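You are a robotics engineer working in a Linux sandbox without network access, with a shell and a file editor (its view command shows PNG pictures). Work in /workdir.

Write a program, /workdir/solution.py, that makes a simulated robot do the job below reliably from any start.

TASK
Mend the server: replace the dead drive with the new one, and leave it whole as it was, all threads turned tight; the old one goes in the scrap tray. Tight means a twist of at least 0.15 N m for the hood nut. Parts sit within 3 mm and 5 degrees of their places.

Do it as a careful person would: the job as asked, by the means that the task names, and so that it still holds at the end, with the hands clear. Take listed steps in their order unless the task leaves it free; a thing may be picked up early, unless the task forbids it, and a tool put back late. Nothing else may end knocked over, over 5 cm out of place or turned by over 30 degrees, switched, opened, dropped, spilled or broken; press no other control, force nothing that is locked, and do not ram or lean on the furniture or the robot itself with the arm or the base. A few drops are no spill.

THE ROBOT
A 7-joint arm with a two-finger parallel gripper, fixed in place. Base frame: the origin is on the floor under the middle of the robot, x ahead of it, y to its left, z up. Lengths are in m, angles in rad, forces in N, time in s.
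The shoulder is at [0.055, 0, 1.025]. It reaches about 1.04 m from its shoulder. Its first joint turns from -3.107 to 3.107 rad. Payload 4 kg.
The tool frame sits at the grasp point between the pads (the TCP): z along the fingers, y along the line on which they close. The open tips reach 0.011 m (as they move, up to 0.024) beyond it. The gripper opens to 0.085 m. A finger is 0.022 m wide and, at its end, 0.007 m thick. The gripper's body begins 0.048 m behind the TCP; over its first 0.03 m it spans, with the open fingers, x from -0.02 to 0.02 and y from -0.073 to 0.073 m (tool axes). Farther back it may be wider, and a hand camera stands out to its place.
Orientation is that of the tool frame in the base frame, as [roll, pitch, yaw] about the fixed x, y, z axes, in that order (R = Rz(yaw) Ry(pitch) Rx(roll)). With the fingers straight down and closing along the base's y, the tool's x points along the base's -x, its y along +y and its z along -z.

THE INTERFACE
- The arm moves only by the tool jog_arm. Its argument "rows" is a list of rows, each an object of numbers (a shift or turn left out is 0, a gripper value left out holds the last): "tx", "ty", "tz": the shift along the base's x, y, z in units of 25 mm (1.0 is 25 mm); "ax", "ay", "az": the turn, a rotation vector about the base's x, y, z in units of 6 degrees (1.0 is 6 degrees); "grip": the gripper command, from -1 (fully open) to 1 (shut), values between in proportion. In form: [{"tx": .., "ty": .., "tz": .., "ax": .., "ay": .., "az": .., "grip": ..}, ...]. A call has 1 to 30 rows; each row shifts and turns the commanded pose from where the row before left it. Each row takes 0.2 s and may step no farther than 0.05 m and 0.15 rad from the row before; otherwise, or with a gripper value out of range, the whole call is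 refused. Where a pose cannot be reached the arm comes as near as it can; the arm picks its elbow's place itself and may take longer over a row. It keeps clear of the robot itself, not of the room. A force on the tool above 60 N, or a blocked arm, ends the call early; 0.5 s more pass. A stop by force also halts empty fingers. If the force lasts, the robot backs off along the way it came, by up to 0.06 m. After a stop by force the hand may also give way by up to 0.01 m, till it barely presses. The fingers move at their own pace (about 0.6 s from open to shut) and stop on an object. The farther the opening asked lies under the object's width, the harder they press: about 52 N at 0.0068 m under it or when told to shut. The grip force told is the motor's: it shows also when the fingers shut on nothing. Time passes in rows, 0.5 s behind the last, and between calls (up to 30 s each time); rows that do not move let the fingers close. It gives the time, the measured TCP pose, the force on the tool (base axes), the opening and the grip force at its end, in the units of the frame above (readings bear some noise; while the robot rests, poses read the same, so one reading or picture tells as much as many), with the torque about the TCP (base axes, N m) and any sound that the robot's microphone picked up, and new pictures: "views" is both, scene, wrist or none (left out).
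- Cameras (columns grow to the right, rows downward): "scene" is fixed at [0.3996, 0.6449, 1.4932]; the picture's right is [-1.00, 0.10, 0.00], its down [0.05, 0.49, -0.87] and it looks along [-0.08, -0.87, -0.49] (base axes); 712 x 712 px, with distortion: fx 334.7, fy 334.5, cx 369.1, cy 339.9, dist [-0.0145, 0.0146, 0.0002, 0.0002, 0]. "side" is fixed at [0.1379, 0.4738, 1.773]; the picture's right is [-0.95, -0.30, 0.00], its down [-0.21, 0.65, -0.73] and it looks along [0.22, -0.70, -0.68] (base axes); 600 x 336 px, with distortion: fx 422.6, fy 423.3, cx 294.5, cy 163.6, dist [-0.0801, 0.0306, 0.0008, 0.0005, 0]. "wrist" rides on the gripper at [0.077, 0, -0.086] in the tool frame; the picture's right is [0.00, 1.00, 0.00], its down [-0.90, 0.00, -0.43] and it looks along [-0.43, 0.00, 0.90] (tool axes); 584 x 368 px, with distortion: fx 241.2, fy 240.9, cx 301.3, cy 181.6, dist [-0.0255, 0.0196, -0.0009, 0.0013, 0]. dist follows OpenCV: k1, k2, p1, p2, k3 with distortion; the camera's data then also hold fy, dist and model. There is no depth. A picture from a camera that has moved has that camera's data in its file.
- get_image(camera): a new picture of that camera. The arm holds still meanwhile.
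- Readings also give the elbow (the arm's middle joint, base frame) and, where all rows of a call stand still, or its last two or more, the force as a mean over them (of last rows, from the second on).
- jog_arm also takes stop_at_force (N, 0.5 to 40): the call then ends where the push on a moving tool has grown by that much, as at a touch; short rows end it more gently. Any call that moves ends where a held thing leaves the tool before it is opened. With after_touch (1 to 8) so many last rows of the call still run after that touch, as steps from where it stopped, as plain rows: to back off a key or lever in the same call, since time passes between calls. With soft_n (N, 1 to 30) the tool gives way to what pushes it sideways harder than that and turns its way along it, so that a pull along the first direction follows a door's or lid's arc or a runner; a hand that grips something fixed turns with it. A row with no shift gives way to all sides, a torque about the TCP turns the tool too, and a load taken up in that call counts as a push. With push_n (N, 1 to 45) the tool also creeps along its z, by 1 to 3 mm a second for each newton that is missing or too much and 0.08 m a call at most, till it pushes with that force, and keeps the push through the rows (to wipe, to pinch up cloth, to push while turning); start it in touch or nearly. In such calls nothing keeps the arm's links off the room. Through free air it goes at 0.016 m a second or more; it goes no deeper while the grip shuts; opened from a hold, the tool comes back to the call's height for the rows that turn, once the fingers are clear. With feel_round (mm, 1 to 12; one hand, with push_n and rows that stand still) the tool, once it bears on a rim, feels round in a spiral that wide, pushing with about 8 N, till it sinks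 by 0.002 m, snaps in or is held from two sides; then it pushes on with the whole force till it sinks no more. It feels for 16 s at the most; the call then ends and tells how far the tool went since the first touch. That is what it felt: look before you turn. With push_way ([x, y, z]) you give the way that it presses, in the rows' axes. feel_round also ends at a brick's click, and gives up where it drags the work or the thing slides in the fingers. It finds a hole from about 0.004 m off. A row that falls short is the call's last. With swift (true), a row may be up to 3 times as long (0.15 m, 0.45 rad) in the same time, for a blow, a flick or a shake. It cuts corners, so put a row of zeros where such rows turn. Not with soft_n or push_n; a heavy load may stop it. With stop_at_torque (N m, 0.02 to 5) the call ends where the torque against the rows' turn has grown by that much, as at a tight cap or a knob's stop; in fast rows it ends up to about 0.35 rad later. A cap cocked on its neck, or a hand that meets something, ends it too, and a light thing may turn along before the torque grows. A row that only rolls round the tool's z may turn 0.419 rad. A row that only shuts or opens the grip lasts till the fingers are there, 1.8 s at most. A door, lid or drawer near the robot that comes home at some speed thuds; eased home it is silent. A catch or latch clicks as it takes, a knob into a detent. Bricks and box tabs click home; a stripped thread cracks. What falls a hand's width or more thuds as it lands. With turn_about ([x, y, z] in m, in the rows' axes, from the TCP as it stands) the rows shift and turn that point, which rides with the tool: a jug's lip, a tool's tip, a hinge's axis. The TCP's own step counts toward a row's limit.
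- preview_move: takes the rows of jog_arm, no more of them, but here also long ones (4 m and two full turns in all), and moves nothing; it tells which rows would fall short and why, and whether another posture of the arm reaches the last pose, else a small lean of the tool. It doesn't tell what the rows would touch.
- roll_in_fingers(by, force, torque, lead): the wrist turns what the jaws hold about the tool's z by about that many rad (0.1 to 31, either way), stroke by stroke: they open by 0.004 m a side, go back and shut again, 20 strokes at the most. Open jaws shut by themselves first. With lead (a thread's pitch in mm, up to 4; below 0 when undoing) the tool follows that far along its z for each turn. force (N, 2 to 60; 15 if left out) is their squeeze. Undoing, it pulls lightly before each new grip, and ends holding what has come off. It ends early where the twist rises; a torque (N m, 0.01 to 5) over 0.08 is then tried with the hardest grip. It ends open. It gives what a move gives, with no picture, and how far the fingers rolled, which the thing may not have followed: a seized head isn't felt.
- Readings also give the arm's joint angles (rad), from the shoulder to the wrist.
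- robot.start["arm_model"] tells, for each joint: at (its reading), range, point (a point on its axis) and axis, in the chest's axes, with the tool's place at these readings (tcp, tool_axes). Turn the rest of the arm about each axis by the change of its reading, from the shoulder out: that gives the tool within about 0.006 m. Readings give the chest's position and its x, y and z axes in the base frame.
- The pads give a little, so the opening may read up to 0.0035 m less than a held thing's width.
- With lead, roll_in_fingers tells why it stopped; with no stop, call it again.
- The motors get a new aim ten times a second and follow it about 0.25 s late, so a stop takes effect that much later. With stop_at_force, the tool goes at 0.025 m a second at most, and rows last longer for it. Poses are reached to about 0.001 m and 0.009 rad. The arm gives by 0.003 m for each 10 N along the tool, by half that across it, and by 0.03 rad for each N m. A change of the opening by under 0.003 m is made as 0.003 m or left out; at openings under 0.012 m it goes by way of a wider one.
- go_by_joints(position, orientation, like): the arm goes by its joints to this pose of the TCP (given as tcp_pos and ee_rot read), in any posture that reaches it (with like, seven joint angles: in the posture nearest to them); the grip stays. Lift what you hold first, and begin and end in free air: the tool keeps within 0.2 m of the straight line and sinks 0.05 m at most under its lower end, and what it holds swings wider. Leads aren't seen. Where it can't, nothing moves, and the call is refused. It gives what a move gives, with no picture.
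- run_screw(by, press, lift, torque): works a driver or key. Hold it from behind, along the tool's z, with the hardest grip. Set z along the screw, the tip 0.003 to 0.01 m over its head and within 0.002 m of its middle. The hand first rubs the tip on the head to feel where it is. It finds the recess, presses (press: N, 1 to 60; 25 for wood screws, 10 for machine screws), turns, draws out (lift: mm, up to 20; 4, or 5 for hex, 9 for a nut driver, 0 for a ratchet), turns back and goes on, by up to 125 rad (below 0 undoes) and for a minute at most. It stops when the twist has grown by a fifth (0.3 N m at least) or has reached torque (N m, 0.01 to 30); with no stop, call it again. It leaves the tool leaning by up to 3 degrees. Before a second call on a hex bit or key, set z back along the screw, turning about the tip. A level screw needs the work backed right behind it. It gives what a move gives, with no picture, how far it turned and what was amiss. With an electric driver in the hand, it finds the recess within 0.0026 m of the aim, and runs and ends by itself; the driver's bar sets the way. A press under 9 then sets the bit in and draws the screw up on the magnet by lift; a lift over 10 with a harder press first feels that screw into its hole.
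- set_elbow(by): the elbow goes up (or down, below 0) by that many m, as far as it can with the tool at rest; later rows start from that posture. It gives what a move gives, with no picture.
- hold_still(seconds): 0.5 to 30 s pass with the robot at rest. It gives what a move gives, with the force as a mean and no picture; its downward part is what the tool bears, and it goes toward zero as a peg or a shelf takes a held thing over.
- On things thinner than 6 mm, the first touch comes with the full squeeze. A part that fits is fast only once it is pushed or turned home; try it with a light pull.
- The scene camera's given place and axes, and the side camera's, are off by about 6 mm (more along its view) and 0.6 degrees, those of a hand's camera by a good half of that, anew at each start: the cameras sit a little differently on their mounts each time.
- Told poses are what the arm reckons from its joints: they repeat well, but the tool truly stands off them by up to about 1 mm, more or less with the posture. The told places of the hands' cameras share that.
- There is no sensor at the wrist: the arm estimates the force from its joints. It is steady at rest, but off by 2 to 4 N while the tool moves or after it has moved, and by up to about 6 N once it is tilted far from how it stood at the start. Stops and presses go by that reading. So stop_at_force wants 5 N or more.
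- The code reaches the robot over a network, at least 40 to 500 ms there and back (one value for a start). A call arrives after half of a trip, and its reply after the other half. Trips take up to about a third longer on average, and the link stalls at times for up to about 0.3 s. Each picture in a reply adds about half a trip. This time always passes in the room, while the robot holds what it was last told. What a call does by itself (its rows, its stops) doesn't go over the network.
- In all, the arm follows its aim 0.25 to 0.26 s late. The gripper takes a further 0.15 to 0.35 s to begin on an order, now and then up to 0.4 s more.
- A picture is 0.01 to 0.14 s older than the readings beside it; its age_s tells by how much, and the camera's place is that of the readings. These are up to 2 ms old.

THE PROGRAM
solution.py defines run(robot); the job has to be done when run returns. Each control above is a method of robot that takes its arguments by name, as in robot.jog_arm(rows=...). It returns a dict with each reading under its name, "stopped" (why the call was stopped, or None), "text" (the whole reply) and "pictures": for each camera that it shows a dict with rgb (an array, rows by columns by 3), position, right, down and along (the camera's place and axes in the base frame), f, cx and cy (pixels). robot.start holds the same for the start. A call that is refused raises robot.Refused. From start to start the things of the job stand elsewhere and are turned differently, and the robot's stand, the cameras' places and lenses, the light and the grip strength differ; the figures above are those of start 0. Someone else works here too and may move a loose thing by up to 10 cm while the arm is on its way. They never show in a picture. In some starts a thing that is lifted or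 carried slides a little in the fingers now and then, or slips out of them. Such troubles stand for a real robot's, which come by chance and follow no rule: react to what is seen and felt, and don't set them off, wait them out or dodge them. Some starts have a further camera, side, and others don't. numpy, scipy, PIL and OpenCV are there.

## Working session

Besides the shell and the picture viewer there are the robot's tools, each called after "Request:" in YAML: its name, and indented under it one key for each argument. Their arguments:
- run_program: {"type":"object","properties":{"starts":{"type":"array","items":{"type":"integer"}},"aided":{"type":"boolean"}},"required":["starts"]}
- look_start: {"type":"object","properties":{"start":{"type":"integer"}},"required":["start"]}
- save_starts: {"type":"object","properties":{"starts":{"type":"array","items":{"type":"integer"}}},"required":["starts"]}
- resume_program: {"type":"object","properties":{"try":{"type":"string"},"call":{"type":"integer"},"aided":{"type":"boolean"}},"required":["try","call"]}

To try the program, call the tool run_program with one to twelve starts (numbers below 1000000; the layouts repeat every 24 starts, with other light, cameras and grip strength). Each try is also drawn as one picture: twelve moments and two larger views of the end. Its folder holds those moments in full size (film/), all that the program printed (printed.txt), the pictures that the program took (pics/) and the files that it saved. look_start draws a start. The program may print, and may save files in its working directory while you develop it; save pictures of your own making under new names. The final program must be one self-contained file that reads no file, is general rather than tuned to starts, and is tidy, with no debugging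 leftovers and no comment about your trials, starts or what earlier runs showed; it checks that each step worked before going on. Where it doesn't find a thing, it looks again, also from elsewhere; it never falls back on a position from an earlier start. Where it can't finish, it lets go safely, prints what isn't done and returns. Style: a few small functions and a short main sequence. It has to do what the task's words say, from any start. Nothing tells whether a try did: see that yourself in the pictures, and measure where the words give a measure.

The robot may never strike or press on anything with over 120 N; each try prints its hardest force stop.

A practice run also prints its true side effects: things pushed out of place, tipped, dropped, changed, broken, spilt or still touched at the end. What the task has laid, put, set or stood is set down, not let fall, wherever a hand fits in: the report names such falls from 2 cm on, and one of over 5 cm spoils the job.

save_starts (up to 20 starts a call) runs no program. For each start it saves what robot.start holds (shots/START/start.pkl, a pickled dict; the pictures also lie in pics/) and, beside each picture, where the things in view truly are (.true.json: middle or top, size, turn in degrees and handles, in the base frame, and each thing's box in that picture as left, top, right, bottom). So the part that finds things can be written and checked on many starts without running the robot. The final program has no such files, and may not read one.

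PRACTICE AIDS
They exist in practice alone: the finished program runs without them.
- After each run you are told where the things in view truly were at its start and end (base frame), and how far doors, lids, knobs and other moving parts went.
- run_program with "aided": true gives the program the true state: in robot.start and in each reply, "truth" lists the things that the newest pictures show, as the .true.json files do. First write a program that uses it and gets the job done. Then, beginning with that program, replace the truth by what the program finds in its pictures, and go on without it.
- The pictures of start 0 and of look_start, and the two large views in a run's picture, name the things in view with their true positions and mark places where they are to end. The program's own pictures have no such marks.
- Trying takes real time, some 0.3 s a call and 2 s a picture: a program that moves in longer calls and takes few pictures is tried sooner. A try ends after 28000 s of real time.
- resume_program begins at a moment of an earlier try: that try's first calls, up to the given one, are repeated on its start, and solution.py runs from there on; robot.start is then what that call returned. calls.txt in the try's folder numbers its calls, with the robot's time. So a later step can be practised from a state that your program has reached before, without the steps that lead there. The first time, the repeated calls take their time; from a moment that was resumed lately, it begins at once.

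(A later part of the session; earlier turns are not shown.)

View /workdir/pics/a.jpg

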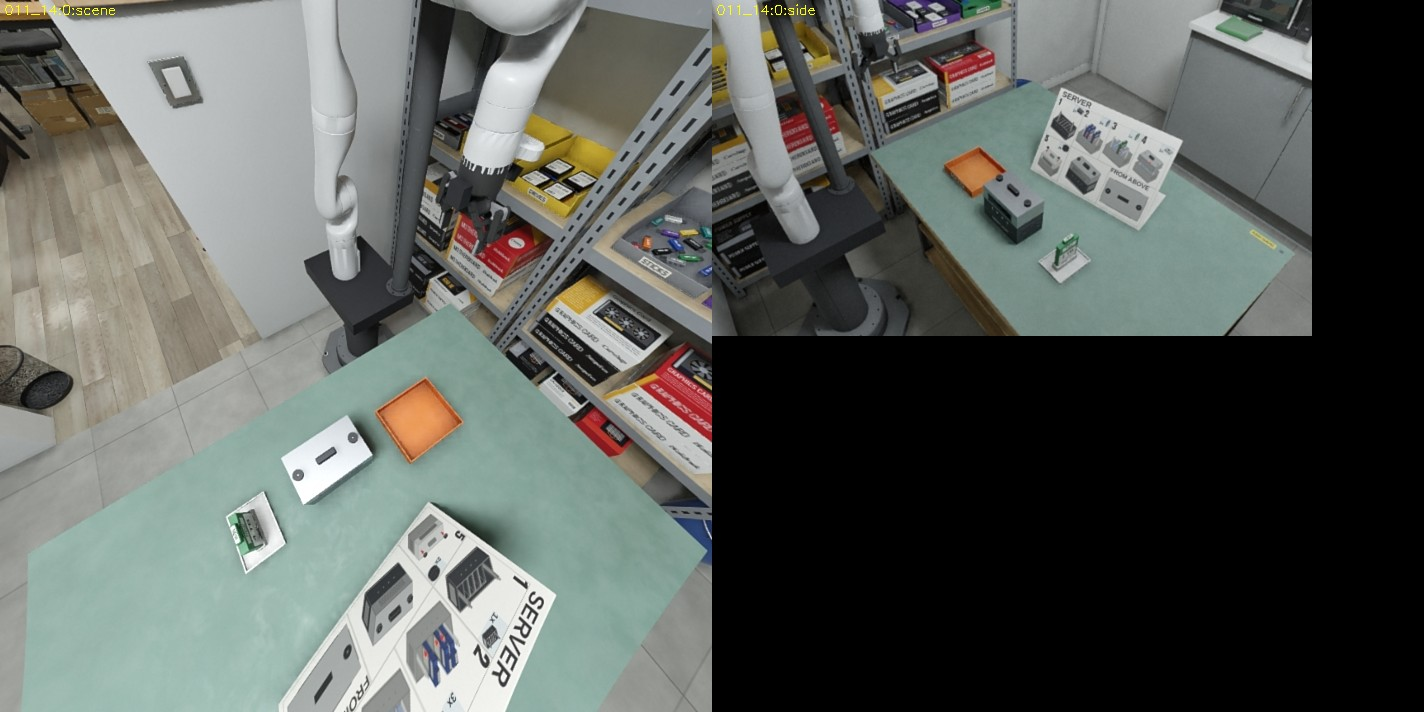

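```bash
cd /workdir; ls; ls dev runs; wc -l dev/*.py; cat dev/build.sh; cat dev/head.py dev/geo.py dev/view.py
```

```text
__pycache__
data
dev
dump.py
mont.py
pics
runs
shots
solution.py
start0
dev:
arm.py
build.sh
e1.py
e2.py
e3.py
e4.py
e5.py
e6.py
e7.py
e8.py
geo.py
head.py
job.py
lib0.py
m.py
p.py
parts.py
t1.py
t2.py
t3.py
t4.py
t5.py
t6.py
t7.py
t8.py
t9.py
util.py
view.py
wrap.py

runs:
003_start0
004_start0
005_start0
006_start0
007_start0
008_start0
009_start0
010_start1
010_start11
010_start13
010_start14
010_start17
010_start19
010_start21
010_start4
010_start6
010_start8
011_start0
011_start14
011_start17
011_start7
  166 dev/arm.py
   26 dev/e1.py
   14 dev/e2.py
   44 dev/e3.py
   14 dev/e4.py
   38 dev/e5.py
   30 dev/e6.py
   36 dev/e7.py
   36 dev/e8.py
   79 dev/geo.py
    1 dev/head.py
  530 dev/job.py
   53 dev/lib0.py
   16 dev/m.py
   18 dev/p.py
  127 dev/parts.py
   19 dev/t1.py
   24 dev/t2.py
   27 dev/t3.py
    7 dev/t4.py
   18 dev/t5.py
   18 dev/t6.py
   25 dev/t7.py
   28 dev/t8.py
   11 dev/t9.py
   47 dev/util.py
  177 dev/view.py
  153 dev/wrap.py
 1782 total
#!/bin/bash
# build.sh [final | dev [extra files...]]
cd /workdir/dev
mode=$1; shift
cat head.py geo.py view.py parts.py arm.py job.py > /workdir/solution.py
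if [ "$mode" != final ]; then cat wrap.py "$@" >> /workdir/solution.py; fi
python3 -m py_compile /workdir/solution.py && wc -l /workdir/solution.py
"""Mend the server: nuts off, hood off, dead drive to the scrap tray, new drive in, hood on, nuts tight."""
import cv2
import numpy as np
from scipy import ndimage
from scipy.optimize import minimize
from scipy.spatial.transform import Rotation

# ---------------------------------------------------------------- geometry


def frame(xyz=(0, 0, 0), turn=(0, 0, 0)):
    """A 4x4 pose from a place and a rotation vector."""
    pose = np.eye(4)
    pose[:3, :3] = Rotation.from_rotvec(turn).as_matrix()
    pose[:3, 3] = xyz
    return pose


def level(xyz, yaw):
    return frame(xyz, (0, 0, yaw))


def shifted(pose, x=0.0, y=0.0, z=0.0):
    """The pose moved along the base's axes."""
    return frame((x, y, z)) @ pose


def apply(pose, points):
    return np.asarray(points, float) @ pose[:3, :3].T + pose[:3, 3]


def yaw_of(pose):
    return np.arctan2(pose[1, 0], pose[0, 0])


def turn_of(matrix):
    return Rotation.from_matrix(matrix[:3, :3]).as_rotvec()


def tilt_of(pose):
    return np.arccos(np.clip(pose[2, 2], -1, 1))


def wrap(angle, period=2 * np.pi):
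    return (angle + period / 2) % period - period / 2


def apart(a, b):
    """The level distance between two poses."""
    return np.linalg.norm(a[:2, 3] - b[:2, 3])


def box(half_x, half_y, low, high):
    return np.array([(x, y, z) for x in (-half_x, half_x) for y in (-half_y, half_y) for z in (low, high)])


def edge(a, b, step=0.003):
    """Points along a straight edge, each with the edge's direction."""
    a, b = np.array(a, float), np.array(b, float)
    length = np.linalg.norm(b - a)
    count = max(3, int(length / step))
    shares = np.linspace(0.1, 0.9, count)[:, None]
    return np.hstack([a + shares * (b - a), np.tile((b - a) / length, (count, 1))])


def rectangle(half_x, half_y, z, x=0.0, step=0.003):
    corners = [(x + i * half_x, j * half_y, z) for i, j in ((-1, -1), (1, -1), (1, 1), (-1, 1))]
    return np.vstack([edge(corners[i - 1], corners[i], step) for i in range(4)])


def circle(radius, z, x=0.0, count=32):
    angles = np.linspace(0, 2 * np.pi, count, endpoint=False)
    cos, sin = np.cos(angles), np.sin(angles)
    return np.column_stack([x + radius * cos, radius * sin, np.full(count, z), -sin, cos, 0 * cos])


def tip_reach(gap):
    """How far the finger tips stand beyond the TCP at this opening."""
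    return 0.024 - 0.057 * (1 - np.sqrt(1 - (gap / 0.114 - 0.1) ** 2))


# ---------------------------------------------------------------- pictures


class View:
    """One picture with its camera. `mount` corrects the camera's told pose, in the camera's axes."""

    def __init__(self, picture, mount=np.eye(4), tool=None, gap=None, held=()):
        self.rgb = picture["rgb"].astype(np.float32)
        self.told = np.eye(4)
        self.told[:3] = np.column_stack([picture[key] for key in ("right", "down", "along", "position")])
        self.mount, self.tool = mount, tool
        self.lens = np.array([[picture["f"], 0, picture["cx"]],
                              [0, picture.get("fy", picture["f"]), picture["cy"]], [0, 0, 1]])
        self.dist = np.array(picture.get("dist", np.zeros(5)), float)
        self.smooth = cv2.GaussianBlur(self.rgb, (0, 0), 0.8)
        log = np.log(self.smooth + 8)
        self.tint = np.dstack([log[..., 1] - log[..., 0], log[..., 1] - log[..., 2]])
        self.clear = np.ones(self.rgb.shape[:2], np.uint8)
        if tool is not None:
            for part in hand_parts(gap) + list(held):
                cv2.fillConvexPoly(self.clear, self.outline(apply(tool, part)).round().astype(np.int32), 0)

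    @property
    def camera(self):
        return self.told @ self.mount

    def project(self, points, mount=None):
        camera = self.camera if mount is None else self.told @ mount
        local = (np.asarray(points) - camera[:3, 3]) @ camera[:3, :3]
        x, y = np.clip(local[..., :2] / np.maximum(local[..., 2:], 1e-3), -3, 3).T
        k1, k2, p1, p2 = self.dist[:4]
        square = np.minimum(x * x + y * y, 3.0)
        scale = 1 + k1 * square + k2 * square ** 2
        u = x * scale + 2 * p1 * x * y + p2 * (square + 2 * x * x)
        v = y * scale + 2 * p2 * x * y + p1 * (square + 2 * y * y)
        return np.stack([u.T, v.T], -1) * self.lens[[0, 1], [0, 1]] + self.lens[:2, 2]

    def outline(self, points):
        return cv2.convexHull(self.project(points).astype(np.float32))[:, 0]

    def on_plane(self, pixels, z):
        """Where the pixels' rays meet the level plane at height z."""
        flat = cv2.undistortPoints(np.asarray(pixels, float).reshape(-1, 1, 2), self.lens, self.dist)[:, 0]
        rays = np.column_stack([flat, np.ones(len(flat))]) @ self.camera[:3, :3].T
        eye = self.camera[:3, 3]
        return eye + rays * ((z - eye[2]) / np.minimum(rays[:, 2:], -1e-3))

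    def sample(self, image, pixels, order=cv2.INTER_LINEAR):
        """The image's values at an array of pixels; zero outside the picture."""
        grid = pixels.reshape(-1, pixels.shape[-2], 2).astype(np.float32)
        values = cv2.remap(image, grid, None, order, borderMode=cv2.BORDER_CONSTANT)
        return values.reshape(pixels.shape[:-1] + image.shape[2:])

    def sees(self, pixels):
        return self.sample(self.clear, pixels, cv2.INTER_NEAREST) > 0


def hand_parts(gap):
    """Convex pieces of the gripper, in the tool frame."""
    tip, parts = tip_reach(gap), [box(0.017, 0.04, -0.06, -0.047)]
    for side in (-1, 1):
        pad = box(0.0125, 0.006, tip - 0.04, tip + 0.001) + (0, side * (gap / 2 + 0.005), 0)
        joint = box(0.015, 0.016, tip - 0.05, tip - 0.037) + (0, side * (gap / 2 + 0.015), 0)
        knuckle = box(0.015, 0.03, -0.08, -0.06) + (0, side * (0.035 + gap / 8), 0)
        parts += [pad, np.vstack([joint, knuckle])]
    return parts


def find_edges(view, model, pose, reach):
    """For the model's points: the picture's edge within `reach` pixels, its normal, and its weight."""
    points = apply(pose, model[:, :3])
    pixels = view.project(points)
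    along = view.project(points + 1e-4 * model[:, 3:] @ pose[:3, :3].T) - pixels
    normal = along[:, ::-1] * (1, -1) / (np.linalg.norm(along, axis=1, keepdims=True) + 1e-12)
    steps = np.arange(-reach - 1, reach + 1.01, 0.5)
    line = pixels[:, None] + steps[:, None] * normal[:, None]
    colours = view.sample(view.smooth, line, cv2.INTER_CUBIC)
    slope = np.linalg.norm(colours[:, 2:] - colours[:, :-2], axis=2)
    before, here, after = slope[:, :-2], slope[:, 1:-1], slope[:, 2:]
    peaks = (here >= before) & (here > after) & (here > 4)
    merit = peaks * np.sqrt(here) * np.exp(-(steps[2:-2] / reach) ** 2)
    at = np.arange(len(model)), merit.argmax(axis=1)
    offset = steps[2:-2][at[1]] + 0.25 * (before - after)[at] / np.minimum((before - 2 * here + after)[at], -1e-6)
    visible = view.sees(line[:, [0, len(steps) // 2, -1]]).all(axis=1)
    weight = visible * peaks[at] * np.minimum(here[at] / 15, 1)
    return pixels + (offset * peaks[at])[:, None] * normal, normal, weight, visible


def fit_edges(views, model, pose, spread, reaches=(8, 5, 3, 2, 2), mount_spread=None):
    """Lay the model's edges on those in the pictures.

    `spread` tells how far the pose may give, as three shifts and three turns in its own axes. With
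    `mount_spread` the camera's mount is fitted too. Gives the pose and the share of edges that agree.
    """
    start, mount = pose, views[0].mount
    scale = np.concatenate([spread, np.zeros(6) if mount_spread is None else mount_spread])
    free, values = np.flatnonzero(scale), np.zeros(12)

    def poses(values):
        change = values * scale
        return start @ frame(change[:3], change[3:6]), mount @ frame(change[6:9], change[9:])

    def misses(values):
        pose, mount = poses(values)
        points = apply(pose, model[:, :3])
        return np.concatenate([((view.project(points, mount) - target) * normal).sum(axis=1)
                               for view, (target, normal, _, _) in zip(views, found)])

    for reach in reaches:
        found = [find_edges(view, model, pose, reach) for view in views]
        strength = np.concatenate([each[2] for each in found])
        miss = misses(values)
        slopes = np.column_stack([(misses(values + 0.01 * np.eye(12)[i]) - miss) / 0.01 for i in free])
        step = np.zeros(len(free))
        for width in (1.0, 0.6, 0.4, 0.3, 0.25, 0.25):
            weight = strength / (1 + ((miss + slopes @ step) / (width * reach)) ** 2) ** 2
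            step = -np.linalg.solve(slopes.T @ (weight[:, None] * slopes) + np.eye(len(free)),
                                    slopes.T @ (weight * miss) + values[free])
        values[free] += step
        pose, fitted = poses(values)
        for view in views:
            view.mount = fitted
    visible = np.concatenate([each[3] for each in found])
    agreeing = (np.abs(misses(values)) < 1.0) & (strength > 0)
    ways = np.tile(np.abs(model[:, 3:]).argmax(axis=1), len(views))
    shares = [agreeing[ways == way].sum() / max(visible[ways == way].sum(), 0.3 * (ways == way).sum())
              for way in set(ways)]
    return pose, min(shares)


def blobs(mask, least=12):
    """The pixels of each patch of a mask, largest first."""
    labels, _ = ndimage.label(mask)
    patches = [np.argwhere(labels[part] == i + 1)[:, ::-1] + (part[1].start, part[0].start)
               for i, part in enumerate(ndimage.find_objects(labels))]
    return sorted((patch for patch in patches if len(patch) >= least), key=len, reverse=True)


def closed(mask, size):
    return cv2.morphologyEx(mask.astype(np.uint8), cv2.MORPH_CLOSE, np.ones((size, size), np.uint8)) > 0


def dark_patches(view, z, width):
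    """Patches darker than their surroundings, up to `width` wide at height z."""
    size = int(width * view.lens[0, 0] / (view.camera[2, 3] - z)) | 1
    grey = view.smooth.mean(axis=2)
    around = cv2.morphologyEx(grey, cv2.MORPH_CLOSE, cv2.getStructuringElement(cv2.MORPH_ELLIPSE, (size, size)))
    return [patch for share in (0.55, 0.75) for patch in blobs((grey < share * around) & (view.clear > 0))]


def footprint(view, patch, z):
    """The pose, length and width of the rectangle round a patch that lies at height z."""
    middle, (a, b), degrees = cv2.minAreaRect(view.on_plane(patch, z)[:, :2].astype(np.float32))
    return level((*middle, z), np.radians(degrees + 90 * (b > a))), max(a, b), min(a, b)


def match_outline(view, patch, corners, rest):
    """Shift and turn a convex body, from its pose `rest` at the origin, till it covers a patch best."""
    seen = cv2.convexHull(patch.astype(np.float32))
    middle = apply(rest, corners).mean(axis=0)
    place = view.on_plane([seen.mean(axis=(0, 1))], middle[2])[0]

    def posed(values):
        return level((*(place[:2] + values[:2] / 10), 0), values[2]) @ shifted(rest, -middle[0], -middle[1])

    def mismatch(values):
        drawn = view.outline(apply(posed(values), corners))
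        common = cv2.intersectConvexConvex(drawn, seen)[0]
        return -common / (cv2.contourArea(drawn) + cv2.contourArea(seen) - common)

    starts = [np.array([0, 0, yaw]) for yaw in np.arange(6) * np.pi / 3]
    best = min((minimize(mismatch, start, method="Nelder-Mead",
                         options={"initial_simplex": np.vstack([start, start + np.diag([0.1, 0.1, 0.4])]),
                                  "xatol": 0.003, "fatol": 0.003}) for start in starts), key=lambda fit: fit.fun)
    return posed(best.x), -best.fun
```

```bash
cd /workdir; cat dev/parts.py dev/arm.py
```

```text
# ---------------------------------------------------------------- the parts
# Each part's frame lies in the middle of its foot. The server's x runs along the row of bays.

CASE_HEIGHT, HOOD_HEIGHT, HANDLE_HEIGHT, POST_TOP, STUD_TOP = 0.083, 0.049, 0.018, 0.129, 0.142
HOOD_TOP = CASE_HEIGHT + HOOD_HEIGHT
STUDS = (-0.064, 0.064)
BAYS, BAY_FLOOR = (-0.036, -0.012, 0.012, 0.036), 0.012
NUT_WIDTH, NUT_HEIGHT, NUT_PITCH = 0.022, 0.013, 0.8
DRIVE_THICKNESS, DRIVE_WIDTH, DRIVE_BODY, DRIVE_HEIGHT = 0.015, 0.072, 0.1, 0.115
HOLDER_FLOOR, TRAY_FLOOR, TRAY_HEIGHT = 0.004, 0.004, 0.034

HOOD_SHAPE = box(0.081, 0.051, 0, HOOD_HEIGHT)
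SERVER_SHAPE = box(0.08, 0.05, 0, HOOD_TOP)
DRIVE_SHAPE = box(0.008, 0.037, 0, DRIVE_HEIGHT)
DRIVE_HEAD = np.vstack([box(0.0075, 0.036, 0.067, DRIVE_BODY), box(0.006, 0.018, DRIVE_BODY, DRIVE_HEIGHT)])
TRAY_SHAPE = box(0.085, 0.075, 0, TRAY_HEIGHT)
NUT_SHAPE = np.vstack([circle(0.0106, z)[:, :3] for z in (0, NUT_HEIGHT)])

HOOD_EDGES = rectangle(0.08, 0.05, HOOD_HEIGHT)
SERVER_EDGES = rectangle(0.08, 0.05, HOOD_TOP)
CASE_EDGES = np.vstack([rectangle(0.0041, 0.0155, BAY_FLOOR + DRIVE_HEIGHT, x, 0.002) for x in BAYS]
                       + [circle(0.0057, POST_TOP, x, 24) for x in STUDS]
                       + [rectangle(0.0765, 0.0465, CASE_HEIGHT, step=0.005)])
TAB_EDGES = rectangle(0.0041, 0.0155, DRIVE_HEIGHT, step=0.0012)
DRIVE_EDGES = np.vstack([TAB_EDGES] + [edge((-0.007, y, DRIVE_BODY), (0.007, y, DRIVE_BODY), 0.0012)
                                       for y in (-0.0357, 0.0357)])


def face_edges(eye):
    """The outline and label edges on that face of a drive which is turned to `eye`, a point in its frame."""
    x = np.copysign(DRIVE_THICKNESS / 2, eye[0])
    across = [edge((x, -y, z), (x, y, z), 0.002)
              for y, z in ((0.035, 0.0005), (0.033, 0.067), (0.025, 0.0755), (0.025, 0.092))]
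    along = [edge((x, side * y, low), (x, side * y, high), 0.002)
             for side in (-1, 1) for y, low, high in ((0.0355, 0, 0.07), (0.025, 0.0755, 0.092))]
    return np.vstack(across + along)


def nut_edges(eye):
    """The outline of a nut as seen from `eye`, a point in its frame."""
    foot, top = circle(0.0104, 0.0004, count=48), circle(0.0104, NUT_HEIGHT - 0.0004, count=48)
    wall_seen = foot[:, :2] @ eye[:2] > 0.0104 ** 2
    return np.vstack([foot[wall_seen], top[~wall_seen]])


def eye_in(view, pose):
    return apply(np.linalg.inv(pose), view.camera[:3, 3])


def is_orange(view):
    return (view.tint[..., 0] < -0.3) & (view.tint[..., 1] > 0.4)


def is_red(view):
    return (view.tint[..., 0] < -0.4) & (view.tint[..., 1] < 0.25) & (view.smooth[..., 0] > 50)


def is_blue(view):
    return (view.tint[..., 1] < -0.3) & (view.smooth[..., 2] > 50)


def is_green(view, bench_tint):
    tint = view.tint - bench_tint
    return (tint[..., 0] > 0.03) & (tint[..., 1] > 0.12)


def is_bench(view, bench_tint):
    return np.linalg.norm(cv2.blur(view.tint, (3, 3)) - bench_tint, axis=2) < 0.08


def tint_round(view, pose, radii):
    """The commonest tint on rings round a pose."""
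    pixels = view.project(apply(pose, np.vstack([circle(radius, 0, count=100)[:, :3] for radius in radii])))
    tints = view.sample(view.tint, pixels)[view.sees(pixels)]
    if not len(tints):
        return np.zeros(2)
    alike = np.linalg.norm(tints[:, None] - tints, axis=2) < 0.04
    return tints[alike[alike.sum(axis=1).argmax()]].mean(axis=0)


def spot_hoods(view, z, z_spread=0.0):
    """Hoods with their foot near height z: a dark handle amid the right outline."""
    for patch in dark_patches(view, z + HOOD_HEIGHT, 0.04):
        handle, length, width = footprint(view, patch, z + HOOD_HEIGHT + 0.7 * HANDLE_HEIGHT)
        if 0.03 < length < 0.065 and 0.008 < width < 0.032:
            guess = level((*handle[:2, 3], z), yaw_of(handle))
            pose, share = fit_edges([view], HOOD_EDGES, guess, (0.01, 0.01, z_spread, 0, 0, 0.2))
            if apart(pose, guess) < 0.012:
                yield pose, share


def spot_cases(view, z):
    """Open cases that stand at height z, by the blue of the good drives."""
    for patch in blobs(closed(is_blue(view), 5), 60)[:3]:
        bar = footprint(view, patch, z + BAY_FLOOR + DRIVE_BODY)[0]
        guesses = [level((*bar[:2, 3], z), yaw_of(bar) + turn) @ frame((x, 0, 0))
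                   for turn in (0, np.pi / 2) for x in np.arange(-0.048, 0.05, 0.006)]
        rough, _ = best(fit_edges([view], CASE_EDGES, guess, (0.01, 0.01, 0, 0, 0, 0.2), reaches=(8, 5, 3, 2))
                        for guess in guesses)
        yield fit_edges([view], CASE_EDGES, rough, (0.005, 0.005, 0, 0, 0, 0.1), reaches=(3, 2, 2))


def spot_standing_drives(view, mask, z):
    for patch in blobs(closed(mask, 5), 40)[:4]:
        pose, overlap = match_outline(view, patch, DRIVE_HEAD, frame((0, 0, z)))
        if overlap > 0.4:
            yield best(fit_edges([view], DRIVE_EDGES, pose @ frame((x, 0, 0)), (0.005, 0.005, 0, 0, 0, 0.2),
                                 reaches=(5, 3, 2, 2)) for x in (-0.004, 0, 0.004))


def spot_trays(view, z):
    for patch in blobs(closed(is_orange(view), 5), 400)[:3]:
        yield match_outline(view, patch, TRAY_SHAPE, frame((0, 0, z)))


def spot_nuts(view, z):
    for patch in dark_patches(view, z, 0.04):
        middle, length, width = footprint(view, patch, z + NUT_HEIGHT / 2)
        if 0.016 < width and length < 0.045:
            guess = frame((*middle[:2, 3], z))
            yield fit_edges([view], nut_edges(eye_in(view, guess)), guess, (0.005, 0.005, 0, 0, 0, 0))


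def best(fits):
    return max(fits, key=lambda fit: fit[1], default=(None, 0))


# ---------------------------------------------------------------- the arm

OPEN, HALF_OPEN = 0.085, 0.036
DOWN = frame(turn=(np.pi, 0, 0))


class Setback(Exception):
    """A step went wrong; it may be tried again."""


def hand(xyz, heading=0.0, lean=0.0):
    """A tool pose: fingers down, the camera toward `heading`, the fingers leaning that way by `lean`."""
    return level(xyz, heading) @ frame(turn=(0, -lean, 0)) @ DOWN


def backed(tool, by):
    return tool @ frame((0, 0, -by))


def step_between(a, b):
    """The shift and the turn, in the base's axes, from one pose to another."""
    return np.concatenate([b[:3, 3] - a[:3, 3], turn_of(b[:3, :3] @ a[:3, :3].T)])


class Arm:
    """Moves in whole poses, and keeps track of what the fingers hold."""

    def __init__(self, robot):
        self.robot, self.reading = robot, robot.start
        model = robot.start["arm_model"]
        joints = np.array(model["point"])
        self.shoulder = np.array([*joints[0, :2], joints[1, 2]]) + robot.start["chest position"]
        self.span = np.linalg.norm(np.diff(joints[[1, 3, 5]], axis=0), axis=1).sum() - 0.014
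        self.wrist = np.linalg.norm(model["tcp"] - joints[5])
        self.eye = apply(np.linalg.inv(self.tool), robot.start["pictures"]["wrist"]["position"])
        self.mount = np.eye(4)
        self.load = self.load_shape = self.load_width = None

    @property
    def tool(self):
        return frame(self.reading["tcp_pos"], Rotation.from_euler("xyz", self.reading["ee_rot"]).as_rotvec())

    @property
    def gap(self):
        return self.reading["finger_gap"]

    def do(self, control, **arguments):
        self.reading = getattr(self.robot, control)(**arguments)
        if self.load is not None and self.gap < self.load_width - 0.005:
            self.load = None
            raise Setback("the part slipped out of the fingers")
        return self.reading

    def look(self, past_load=True):
        held = [apply(self.load, self.load_shape)] if past_load and self.load is not None else []
        picture = self.robot.get_image(camera="wrist")["pictures"]["wrist"]
        return View(picture, self.mount, self.tool, self.gap, held)

    def reaches(self, tool):
        return np.linalg.norm(backed(tool, self.wrist)[:3, 3] - self.shoulder) <= self.span

    def bearing(self, pose):
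        x, y = pose[:2, 3] - self.shoulder[:2]
        return np.arctan2(y, x)

    def polar(self, tool, spin_near=0.0):
        """A tool pose as seen from the shoulder: bearing, radius, height, two tilts and the wrist's spin."""
        bearing = self.bearing(tool)
        turned = level((0, 0, 0), -bearing) @ tool @ DOWN
        tilt = np.cross((0, 0, 1), turned[:3, 2]) / np.sinc(tilt_of(turned) / np.pi)
        spin = spin_near + wrap(yaw_of(frame(turn=-tilt) @ turned) - spin_near)
        return np.array([bearing, np.linalg.norm(tool[:2, 3] - self.shoulder[:2]), tool[2, 3], *tilt[:2], spin])

    def unpolar(self, values):
        bearing, radius, z, tilt_x, tilt_y, spin = values
        tilted = level((*self.shoulder[:2], z), bearing) @ frame((radius, 0, 0), (tilt_x, tilt_y, 0))
        return tilted @ frame(turn=(0, 0, spin)) @ DOWN

    def spin(self, tool):
        return abs(self.polar(tool)[5])

    def in_reach(self, values, change):
        """The pose of these polar values, changed bit by bit till the arm reaches it."""
        for count in range(100):
            tool = self.unpolar(values + count * np.array(change))
            if self.reaches(tool):
                return tool
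        raise Setback("a place is out of reach")

    def leaned(self, tool):
        return self.in_reach(self.polar(tool), (0, -0.0005, 0, 0, -0.01, 0))

    def jog(self, steps, **options):
        """Run the steps, a row each. Gives why they were stopped, if they were."""
        units = np.repeat([0.025, np.radians(6)], 3)
        rows = [dict(zip(("tx", "ty", "tz", "ax", "ay", "az"), (step / units).tolist())) for step in steps]
        for first in range(0, len(rows), 30):
            if self.do("jog_arm", rows=rows[first:first + 30], **options)["stopped"]:
                return self.reading["stopped"]
        return None

    def move(self, target, pace=0.005, **options):
        step = step_between(self.tool, target)
        count = int(max(np.linalg.norm(step[:3]) / pace, np.linalg.norm(step[3:]) / 0.06)) + 1
        return self.jog([step / count] * count, **options)

    def glide(self, target, pace=0.005, force=12):
        """Go straight to the target, feeling for anything in the way."""
        for _ in range(2):
            if not self.move(target, pace, stop_at_force=force):
                return
        raise Setback("something is in the way")

    def touch(self, depth, force=6, pace=0.002):
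        """Go down by `depth` at most. Tells whether something was met."""
        return bool(self.move(shifted(self.tool, z=-depth), pace, stop_at_force=force))

    def settle(self, target):
        for _ in range(5):
            miss = step_between(self.tool, target)
            if np.linalg.norm(miss[:3]) < 0.00035 and np.linalg.norm(miss[3:]) < 0.003:
                return
            self.move(target)

    def travel(self, target, height):
        """Go up to `height`, round the shoulder, and down to the target."""
        start, end = self.polar(self.tool, self.reading["joint angles"][6]), self.polar(target)
        floor = np.array([-np.inf, -np.inf, height, -np.inf, -np.inf, -np.inf])
        corners = [start, np.maximum(start, floor), np.maximum(end, floor)]
        pace, poses = (0.028 if self.load is None else 0.016), [self.tool]
        for a, b in zip(corners, corners[1:]):
            change = np.abs(b - a)
            length = np.linalg.norm([change[0] * max(a[1], b[1]), change[1], change[2]])
            angle = change[0] + change[3] + change[4] + change[5]
            count = int(np.ceil(max(length, angle / 3.2) / pace))
            for share in np.arange(1, count + 1) / max(count, 1):
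                poses.append(self.in_reach(a + (b - a) * share ** 2 * (3 - 2 * share), (0, -0.002, 0, 0, 0, 0)))
        if self.jog([step_between(a, b) for a, b in zip(poses, poses[1:])]):
            raise Setback("the arm was stopped on its way")
        if end[2] < height:
            self.glide(target)

    def open(self, gap):
        self.load = None
        if abs(self.gap - gap) > 0.003:
            self.do("jog_arm", rows=[{"grip": 1 - 2 * gap / OPEN}])

    def grasp(self, pose, shape, width):
        """Shut the fingers on the part at `pose`."""
        self.do("jog_arm", rows=[{"grip": 1.0}])
        self.do("hold_still", seconds=0.5)
        if abs(self.gap - width) > 0.004:
            raise Setback("the fingers missed the part")
        self.load, self.load_shape, self.load_width = np.linalg.inv(self.tool) @ pose, shape, width

    def placing(self, pose):
        """The tool pose that puts the held part at `pose`."""
        return pose @ np.linalg.inv(self.load)

    def depth(self):
        """How far the fingers, or what they hold, reach below the TCP."""
        if self.load is None:
            return 0.024
        return max(0.024, self.tool[2, 3] - apply(self.tool @ self.load, self.load_shape)[:, 2].min())
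```

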